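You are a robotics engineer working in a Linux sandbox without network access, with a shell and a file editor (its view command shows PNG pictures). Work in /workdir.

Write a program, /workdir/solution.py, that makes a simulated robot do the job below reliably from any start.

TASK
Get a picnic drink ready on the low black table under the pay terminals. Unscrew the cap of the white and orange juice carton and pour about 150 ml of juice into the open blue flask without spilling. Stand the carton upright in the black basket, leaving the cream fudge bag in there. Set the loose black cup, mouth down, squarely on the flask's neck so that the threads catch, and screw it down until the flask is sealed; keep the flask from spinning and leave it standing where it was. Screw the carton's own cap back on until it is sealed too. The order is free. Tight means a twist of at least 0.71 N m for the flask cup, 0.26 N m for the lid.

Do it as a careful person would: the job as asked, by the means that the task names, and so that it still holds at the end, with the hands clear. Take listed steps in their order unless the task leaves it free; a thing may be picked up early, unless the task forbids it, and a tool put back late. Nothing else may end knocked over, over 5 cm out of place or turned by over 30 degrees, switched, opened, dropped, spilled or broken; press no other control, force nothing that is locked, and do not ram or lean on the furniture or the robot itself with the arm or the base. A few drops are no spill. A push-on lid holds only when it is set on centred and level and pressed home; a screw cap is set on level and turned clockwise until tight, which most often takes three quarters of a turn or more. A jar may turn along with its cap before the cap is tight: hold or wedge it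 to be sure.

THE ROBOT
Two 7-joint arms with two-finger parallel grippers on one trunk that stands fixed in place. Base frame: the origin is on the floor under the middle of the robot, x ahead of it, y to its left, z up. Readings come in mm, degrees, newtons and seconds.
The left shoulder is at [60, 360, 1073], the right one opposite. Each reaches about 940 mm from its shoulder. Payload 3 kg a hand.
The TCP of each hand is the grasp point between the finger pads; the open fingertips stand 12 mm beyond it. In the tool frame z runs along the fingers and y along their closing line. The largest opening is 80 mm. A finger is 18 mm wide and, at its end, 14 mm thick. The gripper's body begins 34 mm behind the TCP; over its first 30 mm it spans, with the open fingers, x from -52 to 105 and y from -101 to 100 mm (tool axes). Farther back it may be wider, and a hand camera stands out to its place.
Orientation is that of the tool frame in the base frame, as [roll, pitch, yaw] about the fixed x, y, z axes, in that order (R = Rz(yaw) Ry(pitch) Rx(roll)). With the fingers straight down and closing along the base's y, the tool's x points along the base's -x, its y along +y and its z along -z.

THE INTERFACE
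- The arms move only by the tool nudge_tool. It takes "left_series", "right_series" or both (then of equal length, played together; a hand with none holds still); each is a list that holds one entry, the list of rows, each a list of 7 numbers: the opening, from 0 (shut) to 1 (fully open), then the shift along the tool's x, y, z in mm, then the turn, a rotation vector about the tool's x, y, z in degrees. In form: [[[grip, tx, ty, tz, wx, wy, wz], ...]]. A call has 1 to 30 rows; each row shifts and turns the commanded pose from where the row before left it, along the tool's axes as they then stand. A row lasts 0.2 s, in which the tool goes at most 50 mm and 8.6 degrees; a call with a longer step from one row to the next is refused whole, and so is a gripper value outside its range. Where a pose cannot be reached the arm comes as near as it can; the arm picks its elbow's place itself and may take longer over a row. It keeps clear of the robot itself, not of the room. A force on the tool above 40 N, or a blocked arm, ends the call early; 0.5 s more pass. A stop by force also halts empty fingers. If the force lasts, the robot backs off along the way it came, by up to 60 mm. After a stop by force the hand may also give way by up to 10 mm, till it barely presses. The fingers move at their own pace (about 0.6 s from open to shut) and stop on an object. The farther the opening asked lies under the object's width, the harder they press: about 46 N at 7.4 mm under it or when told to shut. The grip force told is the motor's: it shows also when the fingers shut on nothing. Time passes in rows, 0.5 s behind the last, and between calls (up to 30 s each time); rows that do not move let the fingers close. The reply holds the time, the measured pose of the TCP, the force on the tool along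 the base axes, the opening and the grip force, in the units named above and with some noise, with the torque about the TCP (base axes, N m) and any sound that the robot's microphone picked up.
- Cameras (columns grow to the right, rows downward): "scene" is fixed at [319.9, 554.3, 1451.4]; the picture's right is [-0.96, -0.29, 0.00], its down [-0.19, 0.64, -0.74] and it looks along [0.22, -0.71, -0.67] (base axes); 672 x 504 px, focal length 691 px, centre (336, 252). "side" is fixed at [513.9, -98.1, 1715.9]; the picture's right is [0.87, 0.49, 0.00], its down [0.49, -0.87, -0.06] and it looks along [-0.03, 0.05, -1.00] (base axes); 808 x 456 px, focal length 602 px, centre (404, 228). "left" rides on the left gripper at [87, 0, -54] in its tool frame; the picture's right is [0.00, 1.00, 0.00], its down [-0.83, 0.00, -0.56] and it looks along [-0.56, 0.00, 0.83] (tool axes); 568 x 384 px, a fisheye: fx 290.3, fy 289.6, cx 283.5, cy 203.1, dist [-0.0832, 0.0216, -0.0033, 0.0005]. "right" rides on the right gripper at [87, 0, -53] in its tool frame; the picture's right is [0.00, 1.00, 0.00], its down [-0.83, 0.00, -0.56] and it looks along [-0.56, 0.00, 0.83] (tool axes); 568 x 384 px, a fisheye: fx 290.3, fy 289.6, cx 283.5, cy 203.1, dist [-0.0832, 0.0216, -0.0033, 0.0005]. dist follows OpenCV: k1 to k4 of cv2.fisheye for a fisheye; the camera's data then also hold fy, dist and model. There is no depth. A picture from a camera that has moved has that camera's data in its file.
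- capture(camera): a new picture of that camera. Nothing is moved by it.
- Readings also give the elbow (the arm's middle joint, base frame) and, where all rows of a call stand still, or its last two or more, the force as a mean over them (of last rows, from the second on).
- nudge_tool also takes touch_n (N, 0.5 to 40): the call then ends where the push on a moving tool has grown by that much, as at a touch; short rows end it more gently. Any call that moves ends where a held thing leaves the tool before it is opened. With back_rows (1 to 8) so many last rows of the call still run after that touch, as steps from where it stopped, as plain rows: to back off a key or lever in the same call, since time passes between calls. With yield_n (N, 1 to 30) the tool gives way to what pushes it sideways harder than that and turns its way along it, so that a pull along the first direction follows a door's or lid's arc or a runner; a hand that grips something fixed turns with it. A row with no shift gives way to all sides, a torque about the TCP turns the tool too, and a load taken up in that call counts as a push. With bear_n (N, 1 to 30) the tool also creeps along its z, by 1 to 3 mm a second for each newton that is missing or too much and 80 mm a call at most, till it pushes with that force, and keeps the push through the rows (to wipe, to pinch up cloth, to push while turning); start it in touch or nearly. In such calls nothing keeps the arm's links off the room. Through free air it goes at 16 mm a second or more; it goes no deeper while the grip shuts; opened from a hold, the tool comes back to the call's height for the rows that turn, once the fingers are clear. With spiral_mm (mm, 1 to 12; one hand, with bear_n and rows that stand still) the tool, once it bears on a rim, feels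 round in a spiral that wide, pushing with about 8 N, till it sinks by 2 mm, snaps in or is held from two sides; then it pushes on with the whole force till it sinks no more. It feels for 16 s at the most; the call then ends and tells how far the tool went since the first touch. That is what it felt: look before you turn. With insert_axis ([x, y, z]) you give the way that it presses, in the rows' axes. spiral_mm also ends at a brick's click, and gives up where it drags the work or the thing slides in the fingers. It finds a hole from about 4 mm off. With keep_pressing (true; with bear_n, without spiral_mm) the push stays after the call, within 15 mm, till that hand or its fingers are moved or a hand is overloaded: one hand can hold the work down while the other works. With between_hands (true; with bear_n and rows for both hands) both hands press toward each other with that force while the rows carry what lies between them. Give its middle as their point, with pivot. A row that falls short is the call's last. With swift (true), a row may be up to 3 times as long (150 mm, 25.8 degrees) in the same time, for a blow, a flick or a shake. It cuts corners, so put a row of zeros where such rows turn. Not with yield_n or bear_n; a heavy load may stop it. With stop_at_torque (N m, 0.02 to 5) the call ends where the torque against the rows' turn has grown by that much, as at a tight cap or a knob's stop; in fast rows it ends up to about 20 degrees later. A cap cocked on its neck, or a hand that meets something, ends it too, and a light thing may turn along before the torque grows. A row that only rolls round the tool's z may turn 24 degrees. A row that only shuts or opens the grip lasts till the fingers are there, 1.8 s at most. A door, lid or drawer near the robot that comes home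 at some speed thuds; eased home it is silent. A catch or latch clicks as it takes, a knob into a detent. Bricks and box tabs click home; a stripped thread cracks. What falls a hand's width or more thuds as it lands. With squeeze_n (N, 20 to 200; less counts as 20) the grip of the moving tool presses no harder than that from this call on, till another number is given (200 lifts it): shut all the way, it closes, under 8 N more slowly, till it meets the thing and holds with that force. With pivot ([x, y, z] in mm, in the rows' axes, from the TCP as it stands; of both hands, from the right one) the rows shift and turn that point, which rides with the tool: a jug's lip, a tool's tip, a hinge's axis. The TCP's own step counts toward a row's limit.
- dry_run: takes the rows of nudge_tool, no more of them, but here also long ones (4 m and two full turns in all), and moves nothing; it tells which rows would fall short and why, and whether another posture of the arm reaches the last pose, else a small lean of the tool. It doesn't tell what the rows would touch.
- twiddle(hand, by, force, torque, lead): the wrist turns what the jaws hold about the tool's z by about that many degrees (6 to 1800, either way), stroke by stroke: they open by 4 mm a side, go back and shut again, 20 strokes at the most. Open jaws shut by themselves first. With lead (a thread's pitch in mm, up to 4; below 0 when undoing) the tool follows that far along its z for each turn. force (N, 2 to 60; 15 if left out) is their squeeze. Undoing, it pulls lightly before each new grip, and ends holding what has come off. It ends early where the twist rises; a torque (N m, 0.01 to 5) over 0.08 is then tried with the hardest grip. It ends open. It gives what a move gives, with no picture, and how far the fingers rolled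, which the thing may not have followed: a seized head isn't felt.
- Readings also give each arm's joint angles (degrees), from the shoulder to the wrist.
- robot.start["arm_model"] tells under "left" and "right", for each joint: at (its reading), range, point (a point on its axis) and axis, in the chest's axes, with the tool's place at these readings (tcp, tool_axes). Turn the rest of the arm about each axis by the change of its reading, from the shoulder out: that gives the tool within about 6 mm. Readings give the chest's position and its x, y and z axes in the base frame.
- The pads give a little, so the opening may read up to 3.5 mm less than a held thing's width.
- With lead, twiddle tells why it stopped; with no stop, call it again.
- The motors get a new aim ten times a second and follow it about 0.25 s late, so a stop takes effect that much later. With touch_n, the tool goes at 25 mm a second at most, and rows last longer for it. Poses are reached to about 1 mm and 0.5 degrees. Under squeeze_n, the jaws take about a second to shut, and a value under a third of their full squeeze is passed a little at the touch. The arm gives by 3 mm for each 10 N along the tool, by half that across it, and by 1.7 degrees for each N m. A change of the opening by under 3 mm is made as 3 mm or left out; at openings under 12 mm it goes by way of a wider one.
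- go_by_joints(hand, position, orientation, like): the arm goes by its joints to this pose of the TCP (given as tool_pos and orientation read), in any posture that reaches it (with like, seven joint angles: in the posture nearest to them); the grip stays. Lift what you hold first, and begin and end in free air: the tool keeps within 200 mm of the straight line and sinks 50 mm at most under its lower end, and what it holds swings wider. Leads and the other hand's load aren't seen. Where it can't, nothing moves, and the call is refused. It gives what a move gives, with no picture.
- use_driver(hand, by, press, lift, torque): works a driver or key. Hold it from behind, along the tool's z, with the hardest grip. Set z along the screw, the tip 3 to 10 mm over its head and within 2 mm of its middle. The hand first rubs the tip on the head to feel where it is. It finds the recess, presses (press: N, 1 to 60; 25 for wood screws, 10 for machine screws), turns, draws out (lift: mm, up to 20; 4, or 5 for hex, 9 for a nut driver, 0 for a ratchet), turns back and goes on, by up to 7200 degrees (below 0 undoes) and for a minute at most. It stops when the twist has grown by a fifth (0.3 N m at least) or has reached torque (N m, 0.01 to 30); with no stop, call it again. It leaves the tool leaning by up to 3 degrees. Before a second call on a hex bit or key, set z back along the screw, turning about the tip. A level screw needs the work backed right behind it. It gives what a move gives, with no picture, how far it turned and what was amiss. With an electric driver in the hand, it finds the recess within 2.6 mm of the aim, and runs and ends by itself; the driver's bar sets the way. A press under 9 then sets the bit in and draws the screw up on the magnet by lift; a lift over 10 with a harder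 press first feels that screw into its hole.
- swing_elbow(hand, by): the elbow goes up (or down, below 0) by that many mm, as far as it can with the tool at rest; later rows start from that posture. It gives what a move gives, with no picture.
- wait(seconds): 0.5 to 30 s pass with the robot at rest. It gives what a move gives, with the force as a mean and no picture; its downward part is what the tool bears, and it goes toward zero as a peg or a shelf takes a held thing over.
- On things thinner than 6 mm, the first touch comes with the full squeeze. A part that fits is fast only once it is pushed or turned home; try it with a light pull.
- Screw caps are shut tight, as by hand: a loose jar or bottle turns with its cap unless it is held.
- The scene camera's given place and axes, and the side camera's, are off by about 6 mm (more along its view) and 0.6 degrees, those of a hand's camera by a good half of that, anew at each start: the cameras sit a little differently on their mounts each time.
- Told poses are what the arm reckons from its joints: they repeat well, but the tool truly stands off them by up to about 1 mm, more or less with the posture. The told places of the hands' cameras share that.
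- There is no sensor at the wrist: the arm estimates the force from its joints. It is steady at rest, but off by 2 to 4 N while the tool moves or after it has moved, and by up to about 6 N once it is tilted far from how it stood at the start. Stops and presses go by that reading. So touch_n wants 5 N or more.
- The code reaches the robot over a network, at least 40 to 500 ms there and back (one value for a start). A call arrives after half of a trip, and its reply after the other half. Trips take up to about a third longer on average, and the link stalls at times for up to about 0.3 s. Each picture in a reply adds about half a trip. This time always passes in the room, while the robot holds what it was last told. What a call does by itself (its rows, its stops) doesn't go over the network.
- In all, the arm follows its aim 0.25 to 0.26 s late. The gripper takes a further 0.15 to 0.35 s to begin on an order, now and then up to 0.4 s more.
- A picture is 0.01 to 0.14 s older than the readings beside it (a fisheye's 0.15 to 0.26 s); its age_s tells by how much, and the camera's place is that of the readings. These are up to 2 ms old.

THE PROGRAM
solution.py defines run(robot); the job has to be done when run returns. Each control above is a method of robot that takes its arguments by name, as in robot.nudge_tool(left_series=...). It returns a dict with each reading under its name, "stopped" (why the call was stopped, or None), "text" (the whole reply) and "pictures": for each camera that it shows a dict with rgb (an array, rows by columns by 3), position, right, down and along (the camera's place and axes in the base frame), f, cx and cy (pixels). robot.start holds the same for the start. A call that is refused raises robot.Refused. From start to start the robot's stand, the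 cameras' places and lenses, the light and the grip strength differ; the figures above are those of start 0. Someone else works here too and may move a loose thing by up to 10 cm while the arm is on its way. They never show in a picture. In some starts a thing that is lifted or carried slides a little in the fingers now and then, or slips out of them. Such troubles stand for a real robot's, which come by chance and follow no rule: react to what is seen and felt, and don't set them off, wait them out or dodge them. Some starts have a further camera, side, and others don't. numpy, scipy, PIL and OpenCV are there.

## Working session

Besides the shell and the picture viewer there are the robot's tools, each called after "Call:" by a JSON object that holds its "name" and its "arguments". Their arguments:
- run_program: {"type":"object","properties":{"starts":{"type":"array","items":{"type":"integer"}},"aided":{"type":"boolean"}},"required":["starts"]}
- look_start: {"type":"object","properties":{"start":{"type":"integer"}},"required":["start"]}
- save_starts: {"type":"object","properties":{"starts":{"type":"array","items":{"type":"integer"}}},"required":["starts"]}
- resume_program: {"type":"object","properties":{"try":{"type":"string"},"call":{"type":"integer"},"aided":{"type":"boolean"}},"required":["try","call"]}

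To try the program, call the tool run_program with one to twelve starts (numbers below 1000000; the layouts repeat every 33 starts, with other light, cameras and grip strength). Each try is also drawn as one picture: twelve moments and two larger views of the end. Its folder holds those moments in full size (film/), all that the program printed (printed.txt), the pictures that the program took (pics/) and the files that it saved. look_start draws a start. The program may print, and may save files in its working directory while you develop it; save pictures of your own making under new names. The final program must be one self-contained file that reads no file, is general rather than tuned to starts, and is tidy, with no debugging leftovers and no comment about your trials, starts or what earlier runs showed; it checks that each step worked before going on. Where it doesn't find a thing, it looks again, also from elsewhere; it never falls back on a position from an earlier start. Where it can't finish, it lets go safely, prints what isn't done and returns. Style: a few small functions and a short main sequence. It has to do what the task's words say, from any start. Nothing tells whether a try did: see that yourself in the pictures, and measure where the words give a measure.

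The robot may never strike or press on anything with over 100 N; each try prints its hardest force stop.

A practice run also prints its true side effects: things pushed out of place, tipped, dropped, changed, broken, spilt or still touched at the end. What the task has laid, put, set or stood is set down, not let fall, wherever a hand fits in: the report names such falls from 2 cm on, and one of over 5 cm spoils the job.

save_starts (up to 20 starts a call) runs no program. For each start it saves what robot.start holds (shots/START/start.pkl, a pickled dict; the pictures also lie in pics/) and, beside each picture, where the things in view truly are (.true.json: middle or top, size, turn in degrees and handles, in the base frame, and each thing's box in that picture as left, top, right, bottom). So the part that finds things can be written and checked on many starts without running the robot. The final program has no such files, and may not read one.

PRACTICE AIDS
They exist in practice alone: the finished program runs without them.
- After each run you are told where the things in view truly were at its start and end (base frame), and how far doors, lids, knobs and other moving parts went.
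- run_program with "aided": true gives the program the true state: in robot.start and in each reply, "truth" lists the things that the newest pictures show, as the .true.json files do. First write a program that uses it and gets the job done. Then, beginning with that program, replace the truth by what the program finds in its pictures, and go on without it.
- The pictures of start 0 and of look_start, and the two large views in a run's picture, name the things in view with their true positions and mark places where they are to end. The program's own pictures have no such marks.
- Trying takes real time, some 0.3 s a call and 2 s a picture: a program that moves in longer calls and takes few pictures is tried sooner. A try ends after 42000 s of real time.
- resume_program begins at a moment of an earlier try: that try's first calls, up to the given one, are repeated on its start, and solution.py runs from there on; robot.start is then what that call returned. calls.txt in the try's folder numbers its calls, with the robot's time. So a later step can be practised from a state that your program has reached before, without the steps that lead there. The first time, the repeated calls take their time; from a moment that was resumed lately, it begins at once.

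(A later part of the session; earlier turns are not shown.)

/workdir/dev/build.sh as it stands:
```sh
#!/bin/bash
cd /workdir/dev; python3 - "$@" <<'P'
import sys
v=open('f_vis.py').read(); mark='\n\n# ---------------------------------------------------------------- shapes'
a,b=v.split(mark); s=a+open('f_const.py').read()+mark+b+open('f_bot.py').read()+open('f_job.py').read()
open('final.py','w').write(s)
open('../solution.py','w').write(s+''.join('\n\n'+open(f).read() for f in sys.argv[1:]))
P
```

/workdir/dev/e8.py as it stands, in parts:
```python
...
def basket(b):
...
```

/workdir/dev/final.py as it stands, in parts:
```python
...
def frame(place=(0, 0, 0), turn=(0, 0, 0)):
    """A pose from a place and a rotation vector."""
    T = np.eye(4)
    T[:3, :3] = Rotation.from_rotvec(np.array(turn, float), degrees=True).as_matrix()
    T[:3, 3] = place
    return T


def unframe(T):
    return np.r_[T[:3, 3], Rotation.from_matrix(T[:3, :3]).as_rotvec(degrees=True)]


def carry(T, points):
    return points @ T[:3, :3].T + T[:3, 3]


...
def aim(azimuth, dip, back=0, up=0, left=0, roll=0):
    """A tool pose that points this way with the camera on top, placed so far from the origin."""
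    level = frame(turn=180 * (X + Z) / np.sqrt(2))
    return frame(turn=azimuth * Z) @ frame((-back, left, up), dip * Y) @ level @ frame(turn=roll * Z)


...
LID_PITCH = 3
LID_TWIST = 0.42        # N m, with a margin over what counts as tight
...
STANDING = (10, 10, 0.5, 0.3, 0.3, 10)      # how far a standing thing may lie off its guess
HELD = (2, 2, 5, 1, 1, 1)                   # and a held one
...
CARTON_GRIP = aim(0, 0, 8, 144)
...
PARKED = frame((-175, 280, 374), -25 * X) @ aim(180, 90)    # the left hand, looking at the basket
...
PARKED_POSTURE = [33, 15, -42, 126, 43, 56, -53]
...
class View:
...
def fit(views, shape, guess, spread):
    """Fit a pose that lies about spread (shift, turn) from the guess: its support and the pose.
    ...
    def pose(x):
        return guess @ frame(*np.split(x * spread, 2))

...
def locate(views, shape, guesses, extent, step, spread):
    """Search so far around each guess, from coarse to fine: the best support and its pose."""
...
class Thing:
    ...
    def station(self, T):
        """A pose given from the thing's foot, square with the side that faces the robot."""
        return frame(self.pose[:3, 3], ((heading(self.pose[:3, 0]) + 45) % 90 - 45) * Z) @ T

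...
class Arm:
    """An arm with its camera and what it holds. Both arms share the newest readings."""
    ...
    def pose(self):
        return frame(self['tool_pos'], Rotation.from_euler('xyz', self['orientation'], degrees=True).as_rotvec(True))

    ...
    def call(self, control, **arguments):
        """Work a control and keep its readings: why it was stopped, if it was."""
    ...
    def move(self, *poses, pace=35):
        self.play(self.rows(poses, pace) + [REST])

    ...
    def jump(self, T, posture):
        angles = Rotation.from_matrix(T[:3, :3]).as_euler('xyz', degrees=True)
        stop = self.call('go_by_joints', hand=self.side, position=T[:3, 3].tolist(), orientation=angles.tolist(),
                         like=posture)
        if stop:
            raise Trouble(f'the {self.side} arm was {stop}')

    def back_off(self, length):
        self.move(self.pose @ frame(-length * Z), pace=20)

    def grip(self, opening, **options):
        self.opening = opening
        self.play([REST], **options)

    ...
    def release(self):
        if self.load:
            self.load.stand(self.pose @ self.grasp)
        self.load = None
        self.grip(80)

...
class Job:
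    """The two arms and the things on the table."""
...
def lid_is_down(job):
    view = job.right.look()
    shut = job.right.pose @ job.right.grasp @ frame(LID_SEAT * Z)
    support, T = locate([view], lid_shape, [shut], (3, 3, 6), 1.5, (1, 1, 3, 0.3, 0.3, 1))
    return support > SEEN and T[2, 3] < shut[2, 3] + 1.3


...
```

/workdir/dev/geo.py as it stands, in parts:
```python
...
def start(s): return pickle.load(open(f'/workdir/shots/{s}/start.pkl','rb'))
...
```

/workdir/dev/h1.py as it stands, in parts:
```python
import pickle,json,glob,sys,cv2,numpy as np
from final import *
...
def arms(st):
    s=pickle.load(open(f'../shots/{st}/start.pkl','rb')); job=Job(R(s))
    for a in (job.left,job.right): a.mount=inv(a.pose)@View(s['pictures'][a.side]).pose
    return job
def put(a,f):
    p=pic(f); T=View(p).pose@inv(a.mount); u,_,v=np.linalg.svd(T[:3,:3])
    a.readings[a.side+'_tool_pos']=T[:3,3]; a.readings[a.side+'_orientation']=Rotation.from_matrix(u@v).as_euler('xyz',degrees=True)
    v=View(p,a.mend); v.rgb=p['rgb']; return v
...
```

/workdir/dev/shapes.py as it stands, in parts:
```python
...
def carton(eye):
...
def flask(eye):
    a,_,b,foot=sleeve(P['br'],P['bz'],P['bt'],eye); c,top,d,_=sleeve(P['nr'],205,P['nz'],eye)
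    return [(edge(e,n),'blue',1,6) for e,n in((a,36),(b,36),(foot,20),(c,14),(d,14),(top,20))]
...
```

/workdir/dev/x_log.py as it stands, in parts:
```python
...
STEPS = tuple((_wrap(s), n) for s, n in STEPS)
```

```bash
cd /workdir/dev; cat > h2.py <<'P'
from h1 import *
for st in map(int,sys.argv[2:]):
    job=arms(st); y=(-195,-95,-145)[st%3]; F=frame((619,y,555)); out=[]
    fs=sorted(glob.glob(f'../runs/{sys.argv[1]}_start{st}/pics/*_*t.png'))[-8:]
    for f,shape in zip(fs,(flask_shape,flask_shape,cup_shape,cup_shape,cupped_shape,cupped_shape,cupped_shape,cupped_shape)):
        a=job.left if 'left' in f else job.right; v=put(a,f)
        if shape is cup_shape:
            held=a.pose@inv(aim(-30,22,7,47)); s,T=locate([v],shape,[held@frame(u*Z) for u in range(-30,11,10)],(2,2,4),2,HELD)
            out.append('%s cup %.2f %s tilt %s'%(f.split('/')[-1][:5],s,(T-held)[:3,3],T[:2,2]*100))
        else:
            s,T=locate([v],shape,[F],(12,12,0),3,STANDING); out.append('%s %.2f %s'%(f.split('/')[-1][:5],s,(carry(T,200*Z)-carry(F,200*Z))[:2]))
    print(st,' | '.join(out))
P
python3 -W ignore h2.py 022 203 205 209 200 208; for s in 203 205 209; do awk '{d=$2-p; p=$2; printf "%s:%s(%.1f) ", $1, substr($4,1,2), d}' ../runs/022_start$s/calls.txt | tr ' ' '\n' | tail -72 | tr '\n' ' '; echo; done
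```

```text
203 224_r 0.45 [-0.8  0.8] | 226_r 0.39 [-1.2  0.7] | 228_r cup 0.81 [ 0.9  0.4 -0.5] tilt [-0.3 -0.3] | 230_r cup 0.88 [ 0.8  0.4 -0.2] tilt [-0.6  0.1] | 238_r 0.80 [-1.1 -1. ] | 240_r 0.72 [-2.4 -1.5] | 247_l 0.84 [-1.4 -3. ] | 249_l 0.79 [-1.4 -3.1]
205 244_r 0.42 [1.3 0.2] | 246_r 0.42 [ 0.3 -0. ] | 248_r cup 0.92 [ 0.7 -0.3  0.4] tilt [-0.4  0.7] | 250_r cup 0.92 [ 1.7 -0.6 -1.1] tilt [-0.5 -0.3] | 258_r 0.77 [-2.   0.2] | 260_r 0.67 [-2.9 -0.1] | 266_l 0.85 [-0.8 -2.5] | 268_l 0.83 [-1.6 -1. ]
209 225_r 0.50 [-1.5  1.5] | 227_r 0.43 [-2.   1.4] | 229_r cup 0.74 [-0.3  0.4  0.8] tilt [ 0.6 -0.9] | 231_r cup 0.90 [-0.2  0.8 -0.1] tilt [ 0.1 -0.3] | 239_r 0.85 [-2.   2.5] | 241_r 0.65 [-2.5  3.5] | 247_l 0.87 [0.2 2.2] | 249_l 0.73 [-0.   4.8]
200 231_r 0.53 [-1.9 -1.3] | 233_r 0.47 [-1.7 -1.1] | 235_r cup 0.89 [-0.2  0.3  1.2] tilt [ 0.1 -0.2] | 237_r cup 0.92 [-0.5  0.8  0.4] tilt [1.3 0. ] | 245_r 0.94 [-0.5 -0.8] | 247_r 0.74 [-1.4  0.3] | 253_l 0.88 [-1.3  0.4] | 255_l 0.77 [-1.1  2. ]
208 217_r 0.41 [0.1 0.2] | 219_r 0.38 [ 0.1 -0.7] | 221_r cup 0.75 [ 0.8 -0.1  1.1] tilt [-0.1  0.3] | 223_r cup 0.87 [0.1 0.4 0.5] tilt [0.  0.5] | 231_r 0.80 [ 0.5 -0.8] | 233_r 0.81 [-1.8 -1.1] | 239_l 0.90 [-1.8 -3.4] | 241_l 0.75 [-0.2 -2.1]
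196:ca(0.2) 197:nu(1.9) 198:ca(0.3) 199:nu(1.2) 200:nu(6.7) 201:nu(2.0) 202:nu(1.3) 203:nu(1.8) 204:nu(1.9) 205:ca(0.2) 206:nu(1.9) 207:ca(0.2) 208:nu(2.6) 209:nu(1.8) 210:nu(1.6) 211:go(2.9) 212:nu(1.1) 213:ca(0.2) 214:nu(2.2) 215:ca(0.2) 216:nu(2.3) 217:nu(1.6) 218:nu(3.2) 219:nu(1.3) 220:nu(2.3) 221:nu(1.9) 222:nu(3.1) 223:nu(1.8) 224:nu(2.3) 225:nu(1.8) 226:nu(3.2) 227:nu(1.3) 228:nu(2.3) 229:nu(1.8) 230:nu(3.2) 231:nu(1.1) 232:nu(2.3) 233:nu(1.9) 234:nu(3.2) 235:nu(1.3) 236:nu(2.4) 237:nu(1.7) 238:nu(3.1) 239:nu(1.3) 240:nu(2.3) 241:nu(1.9) 242:nu(3.1) 243:nu(2.0) 244:nu(2.3) 245:nu(1.9) 246:nu(3.4) 247:nu(1.3) 248:nu(2.4) 249:nu(1.9) 250:nu(1.2) 251:nu(0.9) 252:nu(1.0) 253:nu(0.9) 254:nu(0.9) 255:nu(1.0) 256:nu(0.9) 257:nu(0.9) 258:nu(1.0) 259:nu(1.0) 260:nu(0.9) 261:nu(0.9) 262:nu(1.0) 263:nu(0.9) 264:nu(1.1) 265:nu(1.9) 266:nu(1.2) 267:nu(2.9) 
217:nu(1.6) 218:ca(0.0) 219:nu(1.1) 220:nu(6.5) 221:nu(1.3) 222:nu(1.0) 223:nu(1.6) 224:nu(1.8) 225:ca(0.0) 226:nu(1.7) 227:ca(0.0) 228:nu(2.6) 229:nu(1.6) 230:nu(1.4) 231:go(2.9) 232:nu(0.9) 233:ca(0.1) 234:nu(1.8) 235:ca(0.1) 236:nu(1.8) 237:nu(1.7) 238:nu(3.4) 239:nu(1.0) 240:nu(2.1) 241:nu(1.7) 242:nu(3.0) 243:nu(1.2) 244:nu(2.1) 245:nu(1.7) 246:nu(3.0) 247:nu(1.6) 248:nu(2.2) 249:nu(1.7) 250:nu(2.9) 251:nu(1.0) 252:nu(2.2) 253:nu(1.7) 254:nu(3.3) 255:nu(1.2) 256:nu(2.2) 257:nu(1.7) 258:nu(2.9) 259:nu(1.9) 260:nu(2.1) 261:nu(1.7) 262:nu(3.0) 263:nu(1.8) 264:nu(2.2) 265:nu(1.7) 266:nu(3.0) 267:nu(0.8) 268:nu(1.0) 269:nu(1.9) 270:nu(1.5) 271:nu(1.2) 272:nu(0.8) 273:nu(0.7) 274:nu(0.8) 275:nu(0.8) 276:nu(0.9) 277:nu(0.7) 278:nu(0.8) 279:nu(0.8) 280:nu(0.7) 281:nu(0.8) 282:nu(0.8) 283:nu(0.8) 284:nu(0.7) 285:nu(1.0) 286:nu(1.8) 287:nu(1.2) 288:nu(2.7) 
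199:ca(0.1) 200:nu(1.6) 201:ca(0.1) 202:nu(1.0) 203:nu(6.6) 204:nu(1.4) 205:nu(1.2) 206:nu(1.5) 207:nu(1.8) 208:ca(0.1) 209:nu(1.7) 210:ca(0.0) 211:nu(2.5) 212:nu(1.5) 213:nu(1.2) 214:go(2.7) 215:nu(1.0) 216:ca(0.1) 217:nu(1.8) 218:ca(0.0) 219:nu(2.0) 220:nu(1.5) 221:nu(3.0) 222:nu(1.1) 223:nu(2.2) 224:nu(1.7) 225:nu(4.6) 226:nu(1.1) 227:nu(2.2) 228:nu(1.7) 229:nu(3.0) 230:nu(1.1) 231:nu(2.2) 232:nu(1.7) 233:nu(3.5) 234:nu(0.9) 235:nu(2.2) 236:nu(1.7) 237:nu(3.8) 238:nu(1.1) 239:nu(2.2) 240:nu(1.5) 241:nu(3.0) 242:nu(1.2) 243:nu(2.1) 244:nu(1.7) 245:nu(3.0) 246:nu(1.0) 247:nu(2.1) 248:nu(1.7) 249:nu(3.1) 250:nu(0.8) 251:nu(1.0) 252:nu(1.9) 253:nu(1.7) 254:nu(1.3) 255:nu(0.8) 256:nu(0.8) 257:nu(0.8) 258:nu(0.7) 259:nu(0.8) 260:nu(0.8) 261:nu(0.7) 262:nu(0.8) 263:nu(0.8) 264:nu(0.8) 265:nu(0.8) 266:nu(0.7) 267:nu(1.0) 268:nu(1.8) 269:nu(0.9) 270:nu(2.8) 
```

```bash
cd /workdir; cat > solution.py <<'P'
def run(robot):
    print(robot.start.get('stopped')); print(robot.start['text'][:1500])
P
```

```text
(no output)
```

Call:
{"name": "resume_program", "arguments": {"try": "022_start203", "call": 21}}

```text
start 203: the program ran to its end; ended at 66 s after 0 calls; force stops 0; side effects: open juice is still touched; open juice/cap is still touched; picture: runs/025_start203/film.png
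truly, at the start (base frame, mm): juice carton middle [570.0, 130.0, 672.0], turned 180.0 degrees; vacuum flask middle [619.0, -145.0, 682.0], turned 180.0 degrees; black plastic basket top [693.0, 56.0, 558.0], turned -101.0 degrees; left terminal finish key middle [616.0, -211.0, 1010.0], slid to -0.0 (shut 0.0, open 3.0); left terminal remove key middle [625.0, -183.0, 1010.0], slid to -0.0 (shut 0.0, open 3.0); left terminal cancel key middle [634.0, -156.0, 1010.0], slid to -0.0 (shut 0.0, open 3.0); right terminal cancel key middle [531.0, -469.0, 1010.0], slid to -0.0 (shut 0.0, open 3.0); right terminal remove key middle [521.0, -497.0, 1010.0], slid to -0.0 (shut 0.0, open 3.0); right terminal finish key middle [512.0, -524.0, 1010.0], slid to -0.0 (shut 0.0, open 3.0); lid middle [570.0, 130.0, 787.0], turned 180.0 degrees
truly, at the end (base frame, mm): juice carton middle [570.0, 130.0, 672.0], turned -180.0 degrees; vacuum flask middle [619.0, -145.0, 682.0], turned 180.0 degrees; black plastic basket top [693.0, 56.0, 558.0], turned -101.0 degrees; lid middle [570.0, 130.0, 795.0], turned 170.0 degrees; black plastic basket middle [693.0, 56.0, 598.0], turned -105.0 degrees; laminated offer sheet middle [612.0, 5.0, 555.0], turned -101.0 degrees; fudge bag middle [681.0, -21.0, 604.0], turned -99.0 degrees; flask cup middle [517.0, -100.0, 589.0], turned 180.0 degrees; crumpled carrier bag middle [587.0, 125.0, 346.0], its own corners [[485.0, 202.0, 269.0], [452.0, 86.0, 272.0], [743.0, 41.0, 352.0], [748.0, 145.0, 364.0]], 61% lying open; left terminal cancel key middle [634.0, -156.0, 1010.0], slid to -0.0 (shut 0.0, open 3.0); left terminal remove key middle [625.0, -183.0, 1010.0], slid to -0.0 (shut 0.0, open 3.0); left terminal finish key middle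 [616.0, -211.0, 1010.0], slid to -0.0 (shut 0.0, open 3.0)
truly, parts that move: left terminal finish key slides from 0 (shut) to 3 (open) mm: -0 at the start, -0 to -0 on the way, -0 at the end; left terminal remove key slides from 0 (shut) to 3 (open) mm: -0 at the start, -0 to -0 on the way, -0 at the end; left terminal cancel key slides from 0 (shut) to 3 (open) mm: -0 at the start, -0 to -0 on the way, -0 at the end; right terminal cancel key slides from 0 (shut) to 3 (open) mm: -0 at the start, -0 to -0 on the way, -0 at the end; right terminal remove key slides from 0 (shut) to 3 (open) mm: -0 at the start, -0 to -0 on the way, -0 at the end; right terminal finish key slides from 0 (shut) to 3 (open) mm: -0 at the start, -0 to -0 on the way, -0 at the end
it has come off its thread and is still held
time_s: 65.8
left_tool_pos: [570.0, 130.3, 799.7]
left_orientation: [-179.9, 0.1, -69.2]
left_contact_force: [1.2, 2.3, 1.8]
left_moment: [-0.33, 0.09, -0.07]
left_grip_width: 26.5
left_grip_force: 29.1
left_joint angles: [62.0, 35.6, -35.8, 122.3, 37.9, 33.5, 109.5]
left_elbow: [214.1, 172.1, 1291.0]
right_tool_pos: [561.1, 129.5, 700.2]
right_orientation: [-57.6, -89.9, -122.2]
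right_contact_force: [-1.9, 2.3, 2.1]
right_moment: [-0.1, 0.16, -0.5]
right_grip_width: 64.6
right_grip_force: 23.9
right_joint angles: [65.4, 70.1, -9.2, 87.8, -113.7, 72.5, -16.3]
right_elbow: [207.0, -70.2, 1104.0]
chest position: [-0.1, -0.1, 1073.0]
chest axes: [[1.0, 0.0, 0.0], [0.0, 1.0, 0.0], [0.0, 0.0, 1.0]]
fingers rolled: -351.0
strokes: 4
stopped: it has come off its thread and is still held
```

```bash
cd /workdir/dev; python3 -W ignore - <<'P'
from h1 import *
job=arms(203)
open('x_resume.py','w').write(f'''def run(robot):
    print(robot.start['text'][:420], '...', robot.start['text'][-300:])
    known = dict(left=({job.left.mend.tolist()}, {job.left.eye.tolist()}), right=({job.right.mend.tolist()}, {job.right.eye.tolist()}))
    def init(self, robot, side, readings):
        self.robot, self.side, self.readings, self.opening, self.load = robot, side, readings, 0, None
        self.mend, self.eye = map(np.array, known[side])
    Arm.__init__ = init; job = Job(robot); left, right = job.left, job.right
    job.carton.pose, job.flask.pose, job.basket.pose = frame((696, 71, 558.5), -10 * Z), frame((619, -145, 555)), frame((693, 56, 555), 75.7 * Z)
    job.cup.pose = frame((517, -100, 555)); job.lid.pose = frame((570, 130, 780))
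    right.load, right.grasp = job.carton, inv(CARTON_GRIP)
    print(left.call('twiddle', hand='left', by=540, force=20, torque=LID_TWIST, lead=LID_PITCH)); print(left.readings['text'][:300], '...', left.readings['text'][-300:])
    left.grip(42); left.back_off(90); print(lid_is_down(job))
    right.release()
    right.move(frame(15 * Z) @ right.pose @ frame(-60 * Z), pace=20)
    left.jump(job.basket.station(PARKED), PARKED_POSTURE)
    for step, _ in STEPS[5:]:
        step(job)
    print('done')
''')
P
./build.sh x_log.py x_resume.py; python3 -m py_compile ../solution.py && echo ok; grep -h -A1 "spiral_mm\| twiddle {'hand': 'left', 'by': 540" ../runs/01[34]_*/log.txt ../runs/024*/log.txt | grep -v TEXT | grep -v "^--" | cut -c1-330 | head -24
```

```text
ok
#144 t=217.6 w=7554 l nudge_tool {'left_series': 5, 'bear_n': 8, 'spiral_mm': 3} -> [698.7, 21.8, 802.4] tilt 90.4 gw 25.7 gf 43.4 F [-2.2, 0.7, 4.9] Mz 0.0 -0.06 
#145 t=253.1 w=7778 l twiddle {'hand': 'left', 'by': 540, 'force': 20, 'torque': 0.42, 'lead': 3} -> [698.7, 21.2, 799.4] tilt 89.8 gw 41.0 gf 0.0 F [0.8, 1.7, -1.6] Mz 0.11 -0.24 STOP the twist at the wrist rose to the torque asked for
#163 t=223.5 w=7052 l nudge_tool {'left_series': 5, 'bear_n': 8, 'spiral_mm': 3} -> [698.5, 77.4, 798.9] tilt 90.1 gw 26.2 gf 52.6 F [-0.1, -0.5, 7.1] Mz 0.11 -0.23 
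#164 t=260.7 w=7280 l twiddle {'hand': 'left', 'by': 540, 'force': 20, 'torque': 0.42, 'lead': 3} -> [698.5, 76.6, 796.0] tilt 90.0 gw 41.4 gf 0.0 F [-0.5, 2.0, 0.1] Mz -0.01 -0.41 STOP the twist at the wrist rose to the torque asked for
#128 t=245.4 w=7708 l twiddle {'hand': 'left', 'by': 540, 'force': 20, 'torque': 0.42, 'lead': 3} -> [696.1, 23.5, 797.1] tilt 90.1 gw 41.4 gf 0.2 F [-0.2, -0.7, -2.1] Mz -0.06 0.25 STOP the twist at the wrist rose to the torque asked for
#130 t=234.7 w=6775 l twiddle {'hand': 'left', 'by': 540, 'force': 20, 'torque': 0.42, 'lead': 3} -> [694.8, 124.2, 799.4] tilt 90.4 gw 40.5 gf 0.1 F [-0.3, 0.3, 0.1] Mz 0.06 0.09 STOP the twist at the wrist rose to the torque asked for
#149 t=237.7 w=7146 l twiddle {'hand': 'left', 'by': 540, 'force': 20, 'torque': 0.42, 'lead': 3} -> [694.1, 71.3, 796.3] tilt 90.0 gw 41.2 gf 0.0 F [-1.1, 0.8, 0.2] Mz 0.06 0.77 STOP the twist at the wrist rose to the torque asked for
#138 t=216.5 w=6845 l twiddle {'hand': 'left', 'by': 540, 'force': 20, 'torque': 0.42, 'lead': 3} -> [696.9, 70.3, 797.0] tilt 90.0 gw 41.0 gf 0.0 F [0.4, -1.4, 1.8] Mz -0.02 0.08 STOP the twist at the wrist rose to the torque asked for
#169 t=265.8 w=7524 l nudge_tool {'left_series': 5, 'bear_n': 8, 'spiral_mm': 3} -> [701.0, 73.9, 800.3] tilt 90.4 gw 25.8 gf 58.1 F [-2.7, -0.6, 5.9] Mz -0.11 -0.38 
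#170 t=307.2 w=7800 l twiddle {'hand': 'left', 'by': 540, 'force': 20, 'torque': 0.42, 'lead': 3} -> [700.3, 73.3, 797.9] tilt 90.1 gw 41.4 gf 0.0 F [0.5, -1.1, -0.7] Mz 0.02 -0.34 STOP the twist at the wrist rose to the torque asked for
#161 t=333.0 w=4315 l nudge_tool {'left_series': 5, 'bear_n': 8, 'spiral_mm': 3} -> [698.1, 28.7, 801.4] tilt 89.7 gw 25.9 gf 53.2 F [-0.4, -0.8, 5.2] Mz -0.02 -0.19 STOP stopped in row 5 (left hand): it sank and bears again, or is held from two sides; the commanded pose is now the measured one
#162 t=361.4 w=4414 l twiddle {'hand': 'left', 'by': 540, 'force': 20, 'torque': 0.42, 'lead': 3} -> [698.9, 26.6, 798.9] tilt 90.5 gw 41.3 gf 0.1 F [-0.3, -1.9, 1.5] Mz -0.15 0.12 STOP the twist at the wrist rose to the torque asked for
```

Call:
{"name": "resume_program", "arguments": {"try": "022_start203", "call": 175}}

```text
start 203: the program crashed; ended at 341 s after 4 calls; force stops 0; side effects: open juice is still touched; picture: runs/026_start203/film.png
truly, at the start (base frame, mm): juice carton middle [570.0, 130.0, 672.0], turned 180.0 degrees; vacuum flask middle [619.0, -145.0, 682.0], turned 180.0 degrees; black plastic basket top [693.0, 56.0, 558.0], turned -101.0 degrees; left terminal finish key middle [616.0, -211.0, 1010.0], slid to -0.0 (shut 0.0, open 3.0); left terminal remove key middle [625.0, -183.0, 1010.0], slid to -0.0 (shut 0.0, open 3.0); left terminal cancel key middle [634.0, -156.0, 1010.0], slid to -0.0 (shut 0.0, open 3.0); right terminal cancel key middle [531.0, -469.0, 1010.0], slid to -0.0 (shut 0.0, open 3.0); right terminal remove key middle [521.0, -497.0, 1010.0], slid to -0.0 (shut 0.0, open 3.0); right terminal finish key middle [512.0, -524.0, 1010.0], slid to -0.0 (shut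 0.0, open 3.0); lid middle [570.0, 130.0, 787.0], turned 180.0 degrees
truly, at the end (base frame, mm): juice carton middle [694.0, 71.0, 677.0], turned 170.0 degrees; vacuum flask middle [619.0, -145.0, 682.0], turned 180.0 degrees; black plastic basket top [693.0, 56.0, 558.0], turned -100.0 degrees; lid middle [700.0, 70.0, 792.0], turned 67.0 degrees; black plastic basket middle [693.0, 56.0, 598.0], turned -104.0 degrees; fudge bag middle [681.0, -21.0, 604.0], turned -99.0 degrees; laminated offer sheet middle [612.0, 5.0, 555.0], turned -101.0 degrees; left terminal cancel key middle [634.0, -156.0, 1010.0], slid to -0.0 (shut 0.0, open 3.0); flask cup middle [517.0, -100.0, 589.0], turned 180.0 degrees; left terminal remove key middle [625.0, -183.0, 1010.0], slid to -0.0 (shut 0.0, open 3.0); left terminal finish key middle [616.0, -211.0, 1010.0], slid to -0.0 (shut 0.0, open 3.0); crumpled carrier bag middle [587.0, 125.0, 346.0], its own corners [[485.0, 202.0, 269.0], [452.0, 86.0, 272.0], [743.0, 41.0, 352.0], [748.0, 145.0, 364.0]], 61% lying open
truly, parts that move: left terminal finish key slides from 0 (shut) to 3 (open) mm: -0 at the start, -0 to -0 on the way, -0 at the end; left terminal remove key slides from 0 (shut) to 3 (open) mm: -0 at the start, -0 to -0 on the way, -0 at the end; left terminal cancel key slides from 0 (shut) to 3 (open) mm: -0 at the start, -0 to -0 on the way, -0 at the end; right terminal cancel key slides from 0 (shut) to 3 (open) mm: -0 at the start, -0 to -0 on the way, -0 at the end; right terminal remove key slides from 0 (shut) to 3 (open) mm: -0 at the start, -0 to -0 on the way, -0 at the end; right terminal finish key slides from 0 (shut) to 3 (open) mm: -0 at the start, -0 to -0 on the way, -0 at the end
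time_s: 311.0
left_tool_pos: [695.4, 74.2, 802.7]
left_orientation: [-179.7, 0.2, 108.6]
left_contact_force: [0.7, -5.5, 9.6]
left_mean force: [0.76, -0.9, 9.28]
left_moment: [-0.31, 0.11, 0.08]
left_grip_width: 25.9
left_grip_force: 46.0
left_joint angles: [21.9, 46.3, 2.6, 90.4, -2.3, 43.5, -45.9]
left_elbow: [323.1, 249.9, 1232.1]
right_tool_pos: [691.6, 73.2, 708.9]
right_orientation: [101.1, -89.2, 68.9]
right_c ... 5.0, 70.7, -107.2, 64.2, -25.3]
right_elbow: [259.0, -102.0, 1062.0]
left joints allow a turn about the tool's z of: [190.0, -190.0]
the left tool went since the first touch: [-0.9, 4.8, -4.2]
chest position: [-0.2, -0.1, 1073.0]
chest axes: [[1.0, 0.0, 0.0001], [0.0, 1.0, 0.0], [-0.0001, 0.0, 1.0]]
the twist at the wrist rose to the torque asked for
time_s: 337.8
left_tool_pos: [695.8, 72.4, 799.9]
left_orientation: [-179.7, -0.5, 80.3]
left_contact_force: [2.0, 0.8, 0.0]
left_mean force: [1.27, 1.1, 0.07]
left_moment: [-0.15, 0.2, -0.06]
left_grip_width: 40.5
left_grip_force: 0.0
left_joint angles: [14.8, 47.6, 11.4, 89.4, -12.6, 44.7, -68.1]
 ... 2
right_joint angles: [56.2, 77.7, -15.2, 70.9, -107.2, 64.5, -24.4]
right_elbow: [259.0, -101.1, 1061.9]
chest position: [-0.1, -0.1, 1073.0]
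chest axes: [[1.0, 0.0, 0.0], [0.0, 1.0, 0.0], [0.0, 0.0, 1.0]]
fingers rolled: 250.0
strokes: 4
stopped: the twist at the wrist rose to the torque asked for
Traceback (most recent call last):
  File "solution.py", line 1073, in run
    left.grip(42); left.back_off(90); print(lid_is_down(job))
                                            ~~~~~~~~~~~^^^^^
  File "solution.py", line 850, in lid_is_down
    view = job.right.look()
  File "solution.py", line 571, in look
    raise Slipped(f'the {self.load.name} does not show between the fingers')
<run_path>.Slipped: the carton does not show between the fingers
```

```bash
cd /workdir/dev; grep -v "^      T" ../runs/026_start203/log.txt | cut -c1-220; cat > h3.py <<'P'
from h1 import *
ims=[]
for st in range(200,212):
    if st==210: continue
    job=arms(st); a=job.right
    fs=sorted(glob.glob(f'../runs/022_start{st}/pics/*_right.png'))
    for f in [fs[-9]]+(['../runs/026_start203/pics/'+sorted(os.listdir('../runs/026_start203/pics'))[-1]] if st==203 else []):
        v=put(a,f); held=a.pose@inv(CARTON_GRIP)
        n=fit([v],carton_shape,held,HELD)
        w=locate([v],carton_shape,[held@frame(u*Z) for u in range(-90,31,10)],(2,2,4),2,HELD)
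        ww=locate([v],carton_shape,[held@frame(u*Z) for u in range(-10,11,10)],(6,2,4),2,(5,5,5,3,3,3))
        top=lambda T:carry(inv(a.pose)@T,233*Z)
        print(st,f[-13:],a.pose[:3,3],'%.2f'%n[0],top(n[1]),'%.2f'%w[0],top(w[1]),'%.2f'%ww[0],top(ww[1]),unframe(inv(held)@ww[1])[3:])
        im=v.rgb[...,::-1].copy(); cv2.putText(im,str(st),(5,20),0,.7,(0,255,0),2); ims.append(cv2.resize(im,None,fx=.7,fy=.7))
cv2.imwrite('n1.png',np.vstack([np.hstack(ims[i:i+4]) for i in (0,4,8)]))
P
sed -i 's/^import pickle,/import os,pickle,/' h1.py; python3 -W ignore h3.py
```

```text
#1 t=337.8 w=4307 l twiddle {'hand': 'left', 'by': 540, 'force': 20, 'torque': 0.42, 'lead': 3} -> [695.8, 72.4, 799.9] tilt 89.5 gw 40.5 gf 0.0 F [2.0, 0.8, 0.0] Mz -0.06 -0.6 STOP the twist at the wrist rose to the tor
   TEXT  ... 2 | right_joint angles: [56.2, 77.7, -15.2, 70.9, -107.2, 64.5, -24.4] | right_elbow: [259.0, -101.1, 1061.9] | chest position: [-0.1, -0.1, 1073.0] | chest axes: [[1.0, 0.0, 0.0], [0.0, 1.0, 0.0], [0.0, 0.0
#2 t=338.7 w=4311 l nudge_tool {'left_series': 1} -> [695.8, 72.4, 799.9] tilt 89.5 gw 40.5 gf 0.2 F [2.0, 0.8, -0.1] Mz -0.06 -0.6 
#3 t=340.6 w=4317 l nudge_tool {'left_series': 6} -> [695.8, 71.8, 890.0] tilt 89.5 gw 40.5 gf 0.0 F [1.1, -1.1, 0.4] Mz -0.02 -0.68 
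#4 t=340.6 w=4318 r capture {'camera': 'right'} -> [691.7, 71.6, 709.4] tilt 0.2 gw 63.4 gf 25.7 F [-2.2, 1.5, 4.0] Mz -0.02 -0.68 
   track carton_shape support 0.14 foot [699.6, 70.3, 564.2] moved [-0.3, 0.5, -1.3] z [-0.3, 0.4, 100.0]
   locate carton_shape 13 support 0.35 foot [696.5, 69.7, 560.2] yaw -9.7 z [1.6, 0.6, 100.0] moved 25.03
200 222_right.png [441.6 -59.3 732.1] 0.01 [87.5 -1.2  8.1] 0.05 [34.9  1.3  3. ] 0.03 [94.2  0.2  2.1] [-0.  -0.4 -0.2]
201 210_right.png [ 443.2 -110.   734.1] 0.01 [88.9 -0.3  7.6] 0.03 [33.2 -0.5  8.9] 0.02 [92.4  3.8  2.4] [-0.1  0.2  0. ]
202 214_right.png [446.   -7.8 734.5] 0.01 [88.2 -0.1  8.4] 0.04 [32.6  3.7  3.7] 0.03 [87.2  4.4 -1.5] [ 0.4 -0.3  0.1]
203 215_right.png [445.8 -58.5 733. ] 0.02 [87.9 -0.8  7.2] 0.03 [29.4  0.7  9.6] 0.01 [95.7  3.6  0.4] [ 0.1 -0.   0.1]
203 214_right.png [691.5  71.7 709.5] 0.13 [87.5 -0.8  7.7] 0.38 [83.7 -0.8  9.1] 0.68 [83.5 -0.9  9.8] [-0.5  2.1  1.9]
204 178_right.png [ 446.1 -110.6  732.9] 0.01 [89.1 -0.2  7.6] 0.03 [26.9  1.8 11.5] 0.02 [96.   0.1 -0.8] [ 0.1 -0.2  0. ]
205 235_right.png [442.8 -10.9 734.9] 0.01 [88.3 -0.1  8.5] 0.05 [29.   3.6  8.6] 0.04 [82.8  4.3 -1.1] [ 0.6 -0.4 -0. ]
206 234_right.png [467.1 -70.9 633.1] 0.00 [88.4  0.2  8.2] 0.02 [52.7  1.2  3.5] 0.02 [73.7 -0.3 -1.4] [ 0.2 -0.3  0. ]
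207 221_right.png [ 443.8 -107.   733.9] 0.01 [88.7 -0.1  8. ] 0.01 [17.8 -1.6  9.3] 0.03 [83.9  0.7  3.5] [-0.1  0.1  0.1]
208 208_right.png [449.5  -9.9 733.5] 0.01 [90.6  0.3  7.6] 0.04 [25.4 -1.1  9.7] 0.03 [97.5  0.8 -0.2] [ 0.1  0.1 -0.2]
209 216_right.png [445.  -60.  732.8] 0.01 [88.6  0.4  7.7] 0.05 [32.4  3.1  9.5] 0.03 [89.3  2.5  4.1] [-0.2 -0.1  1. ]
211 215_right.png [444.  -11.9 733.1] 0.01 [88.9 -1.1  7.5] 0.03 [32.3  0.8  9.9] 0.02 [96.2  2.5  0.1] [0.3 0.2 0.8]
```

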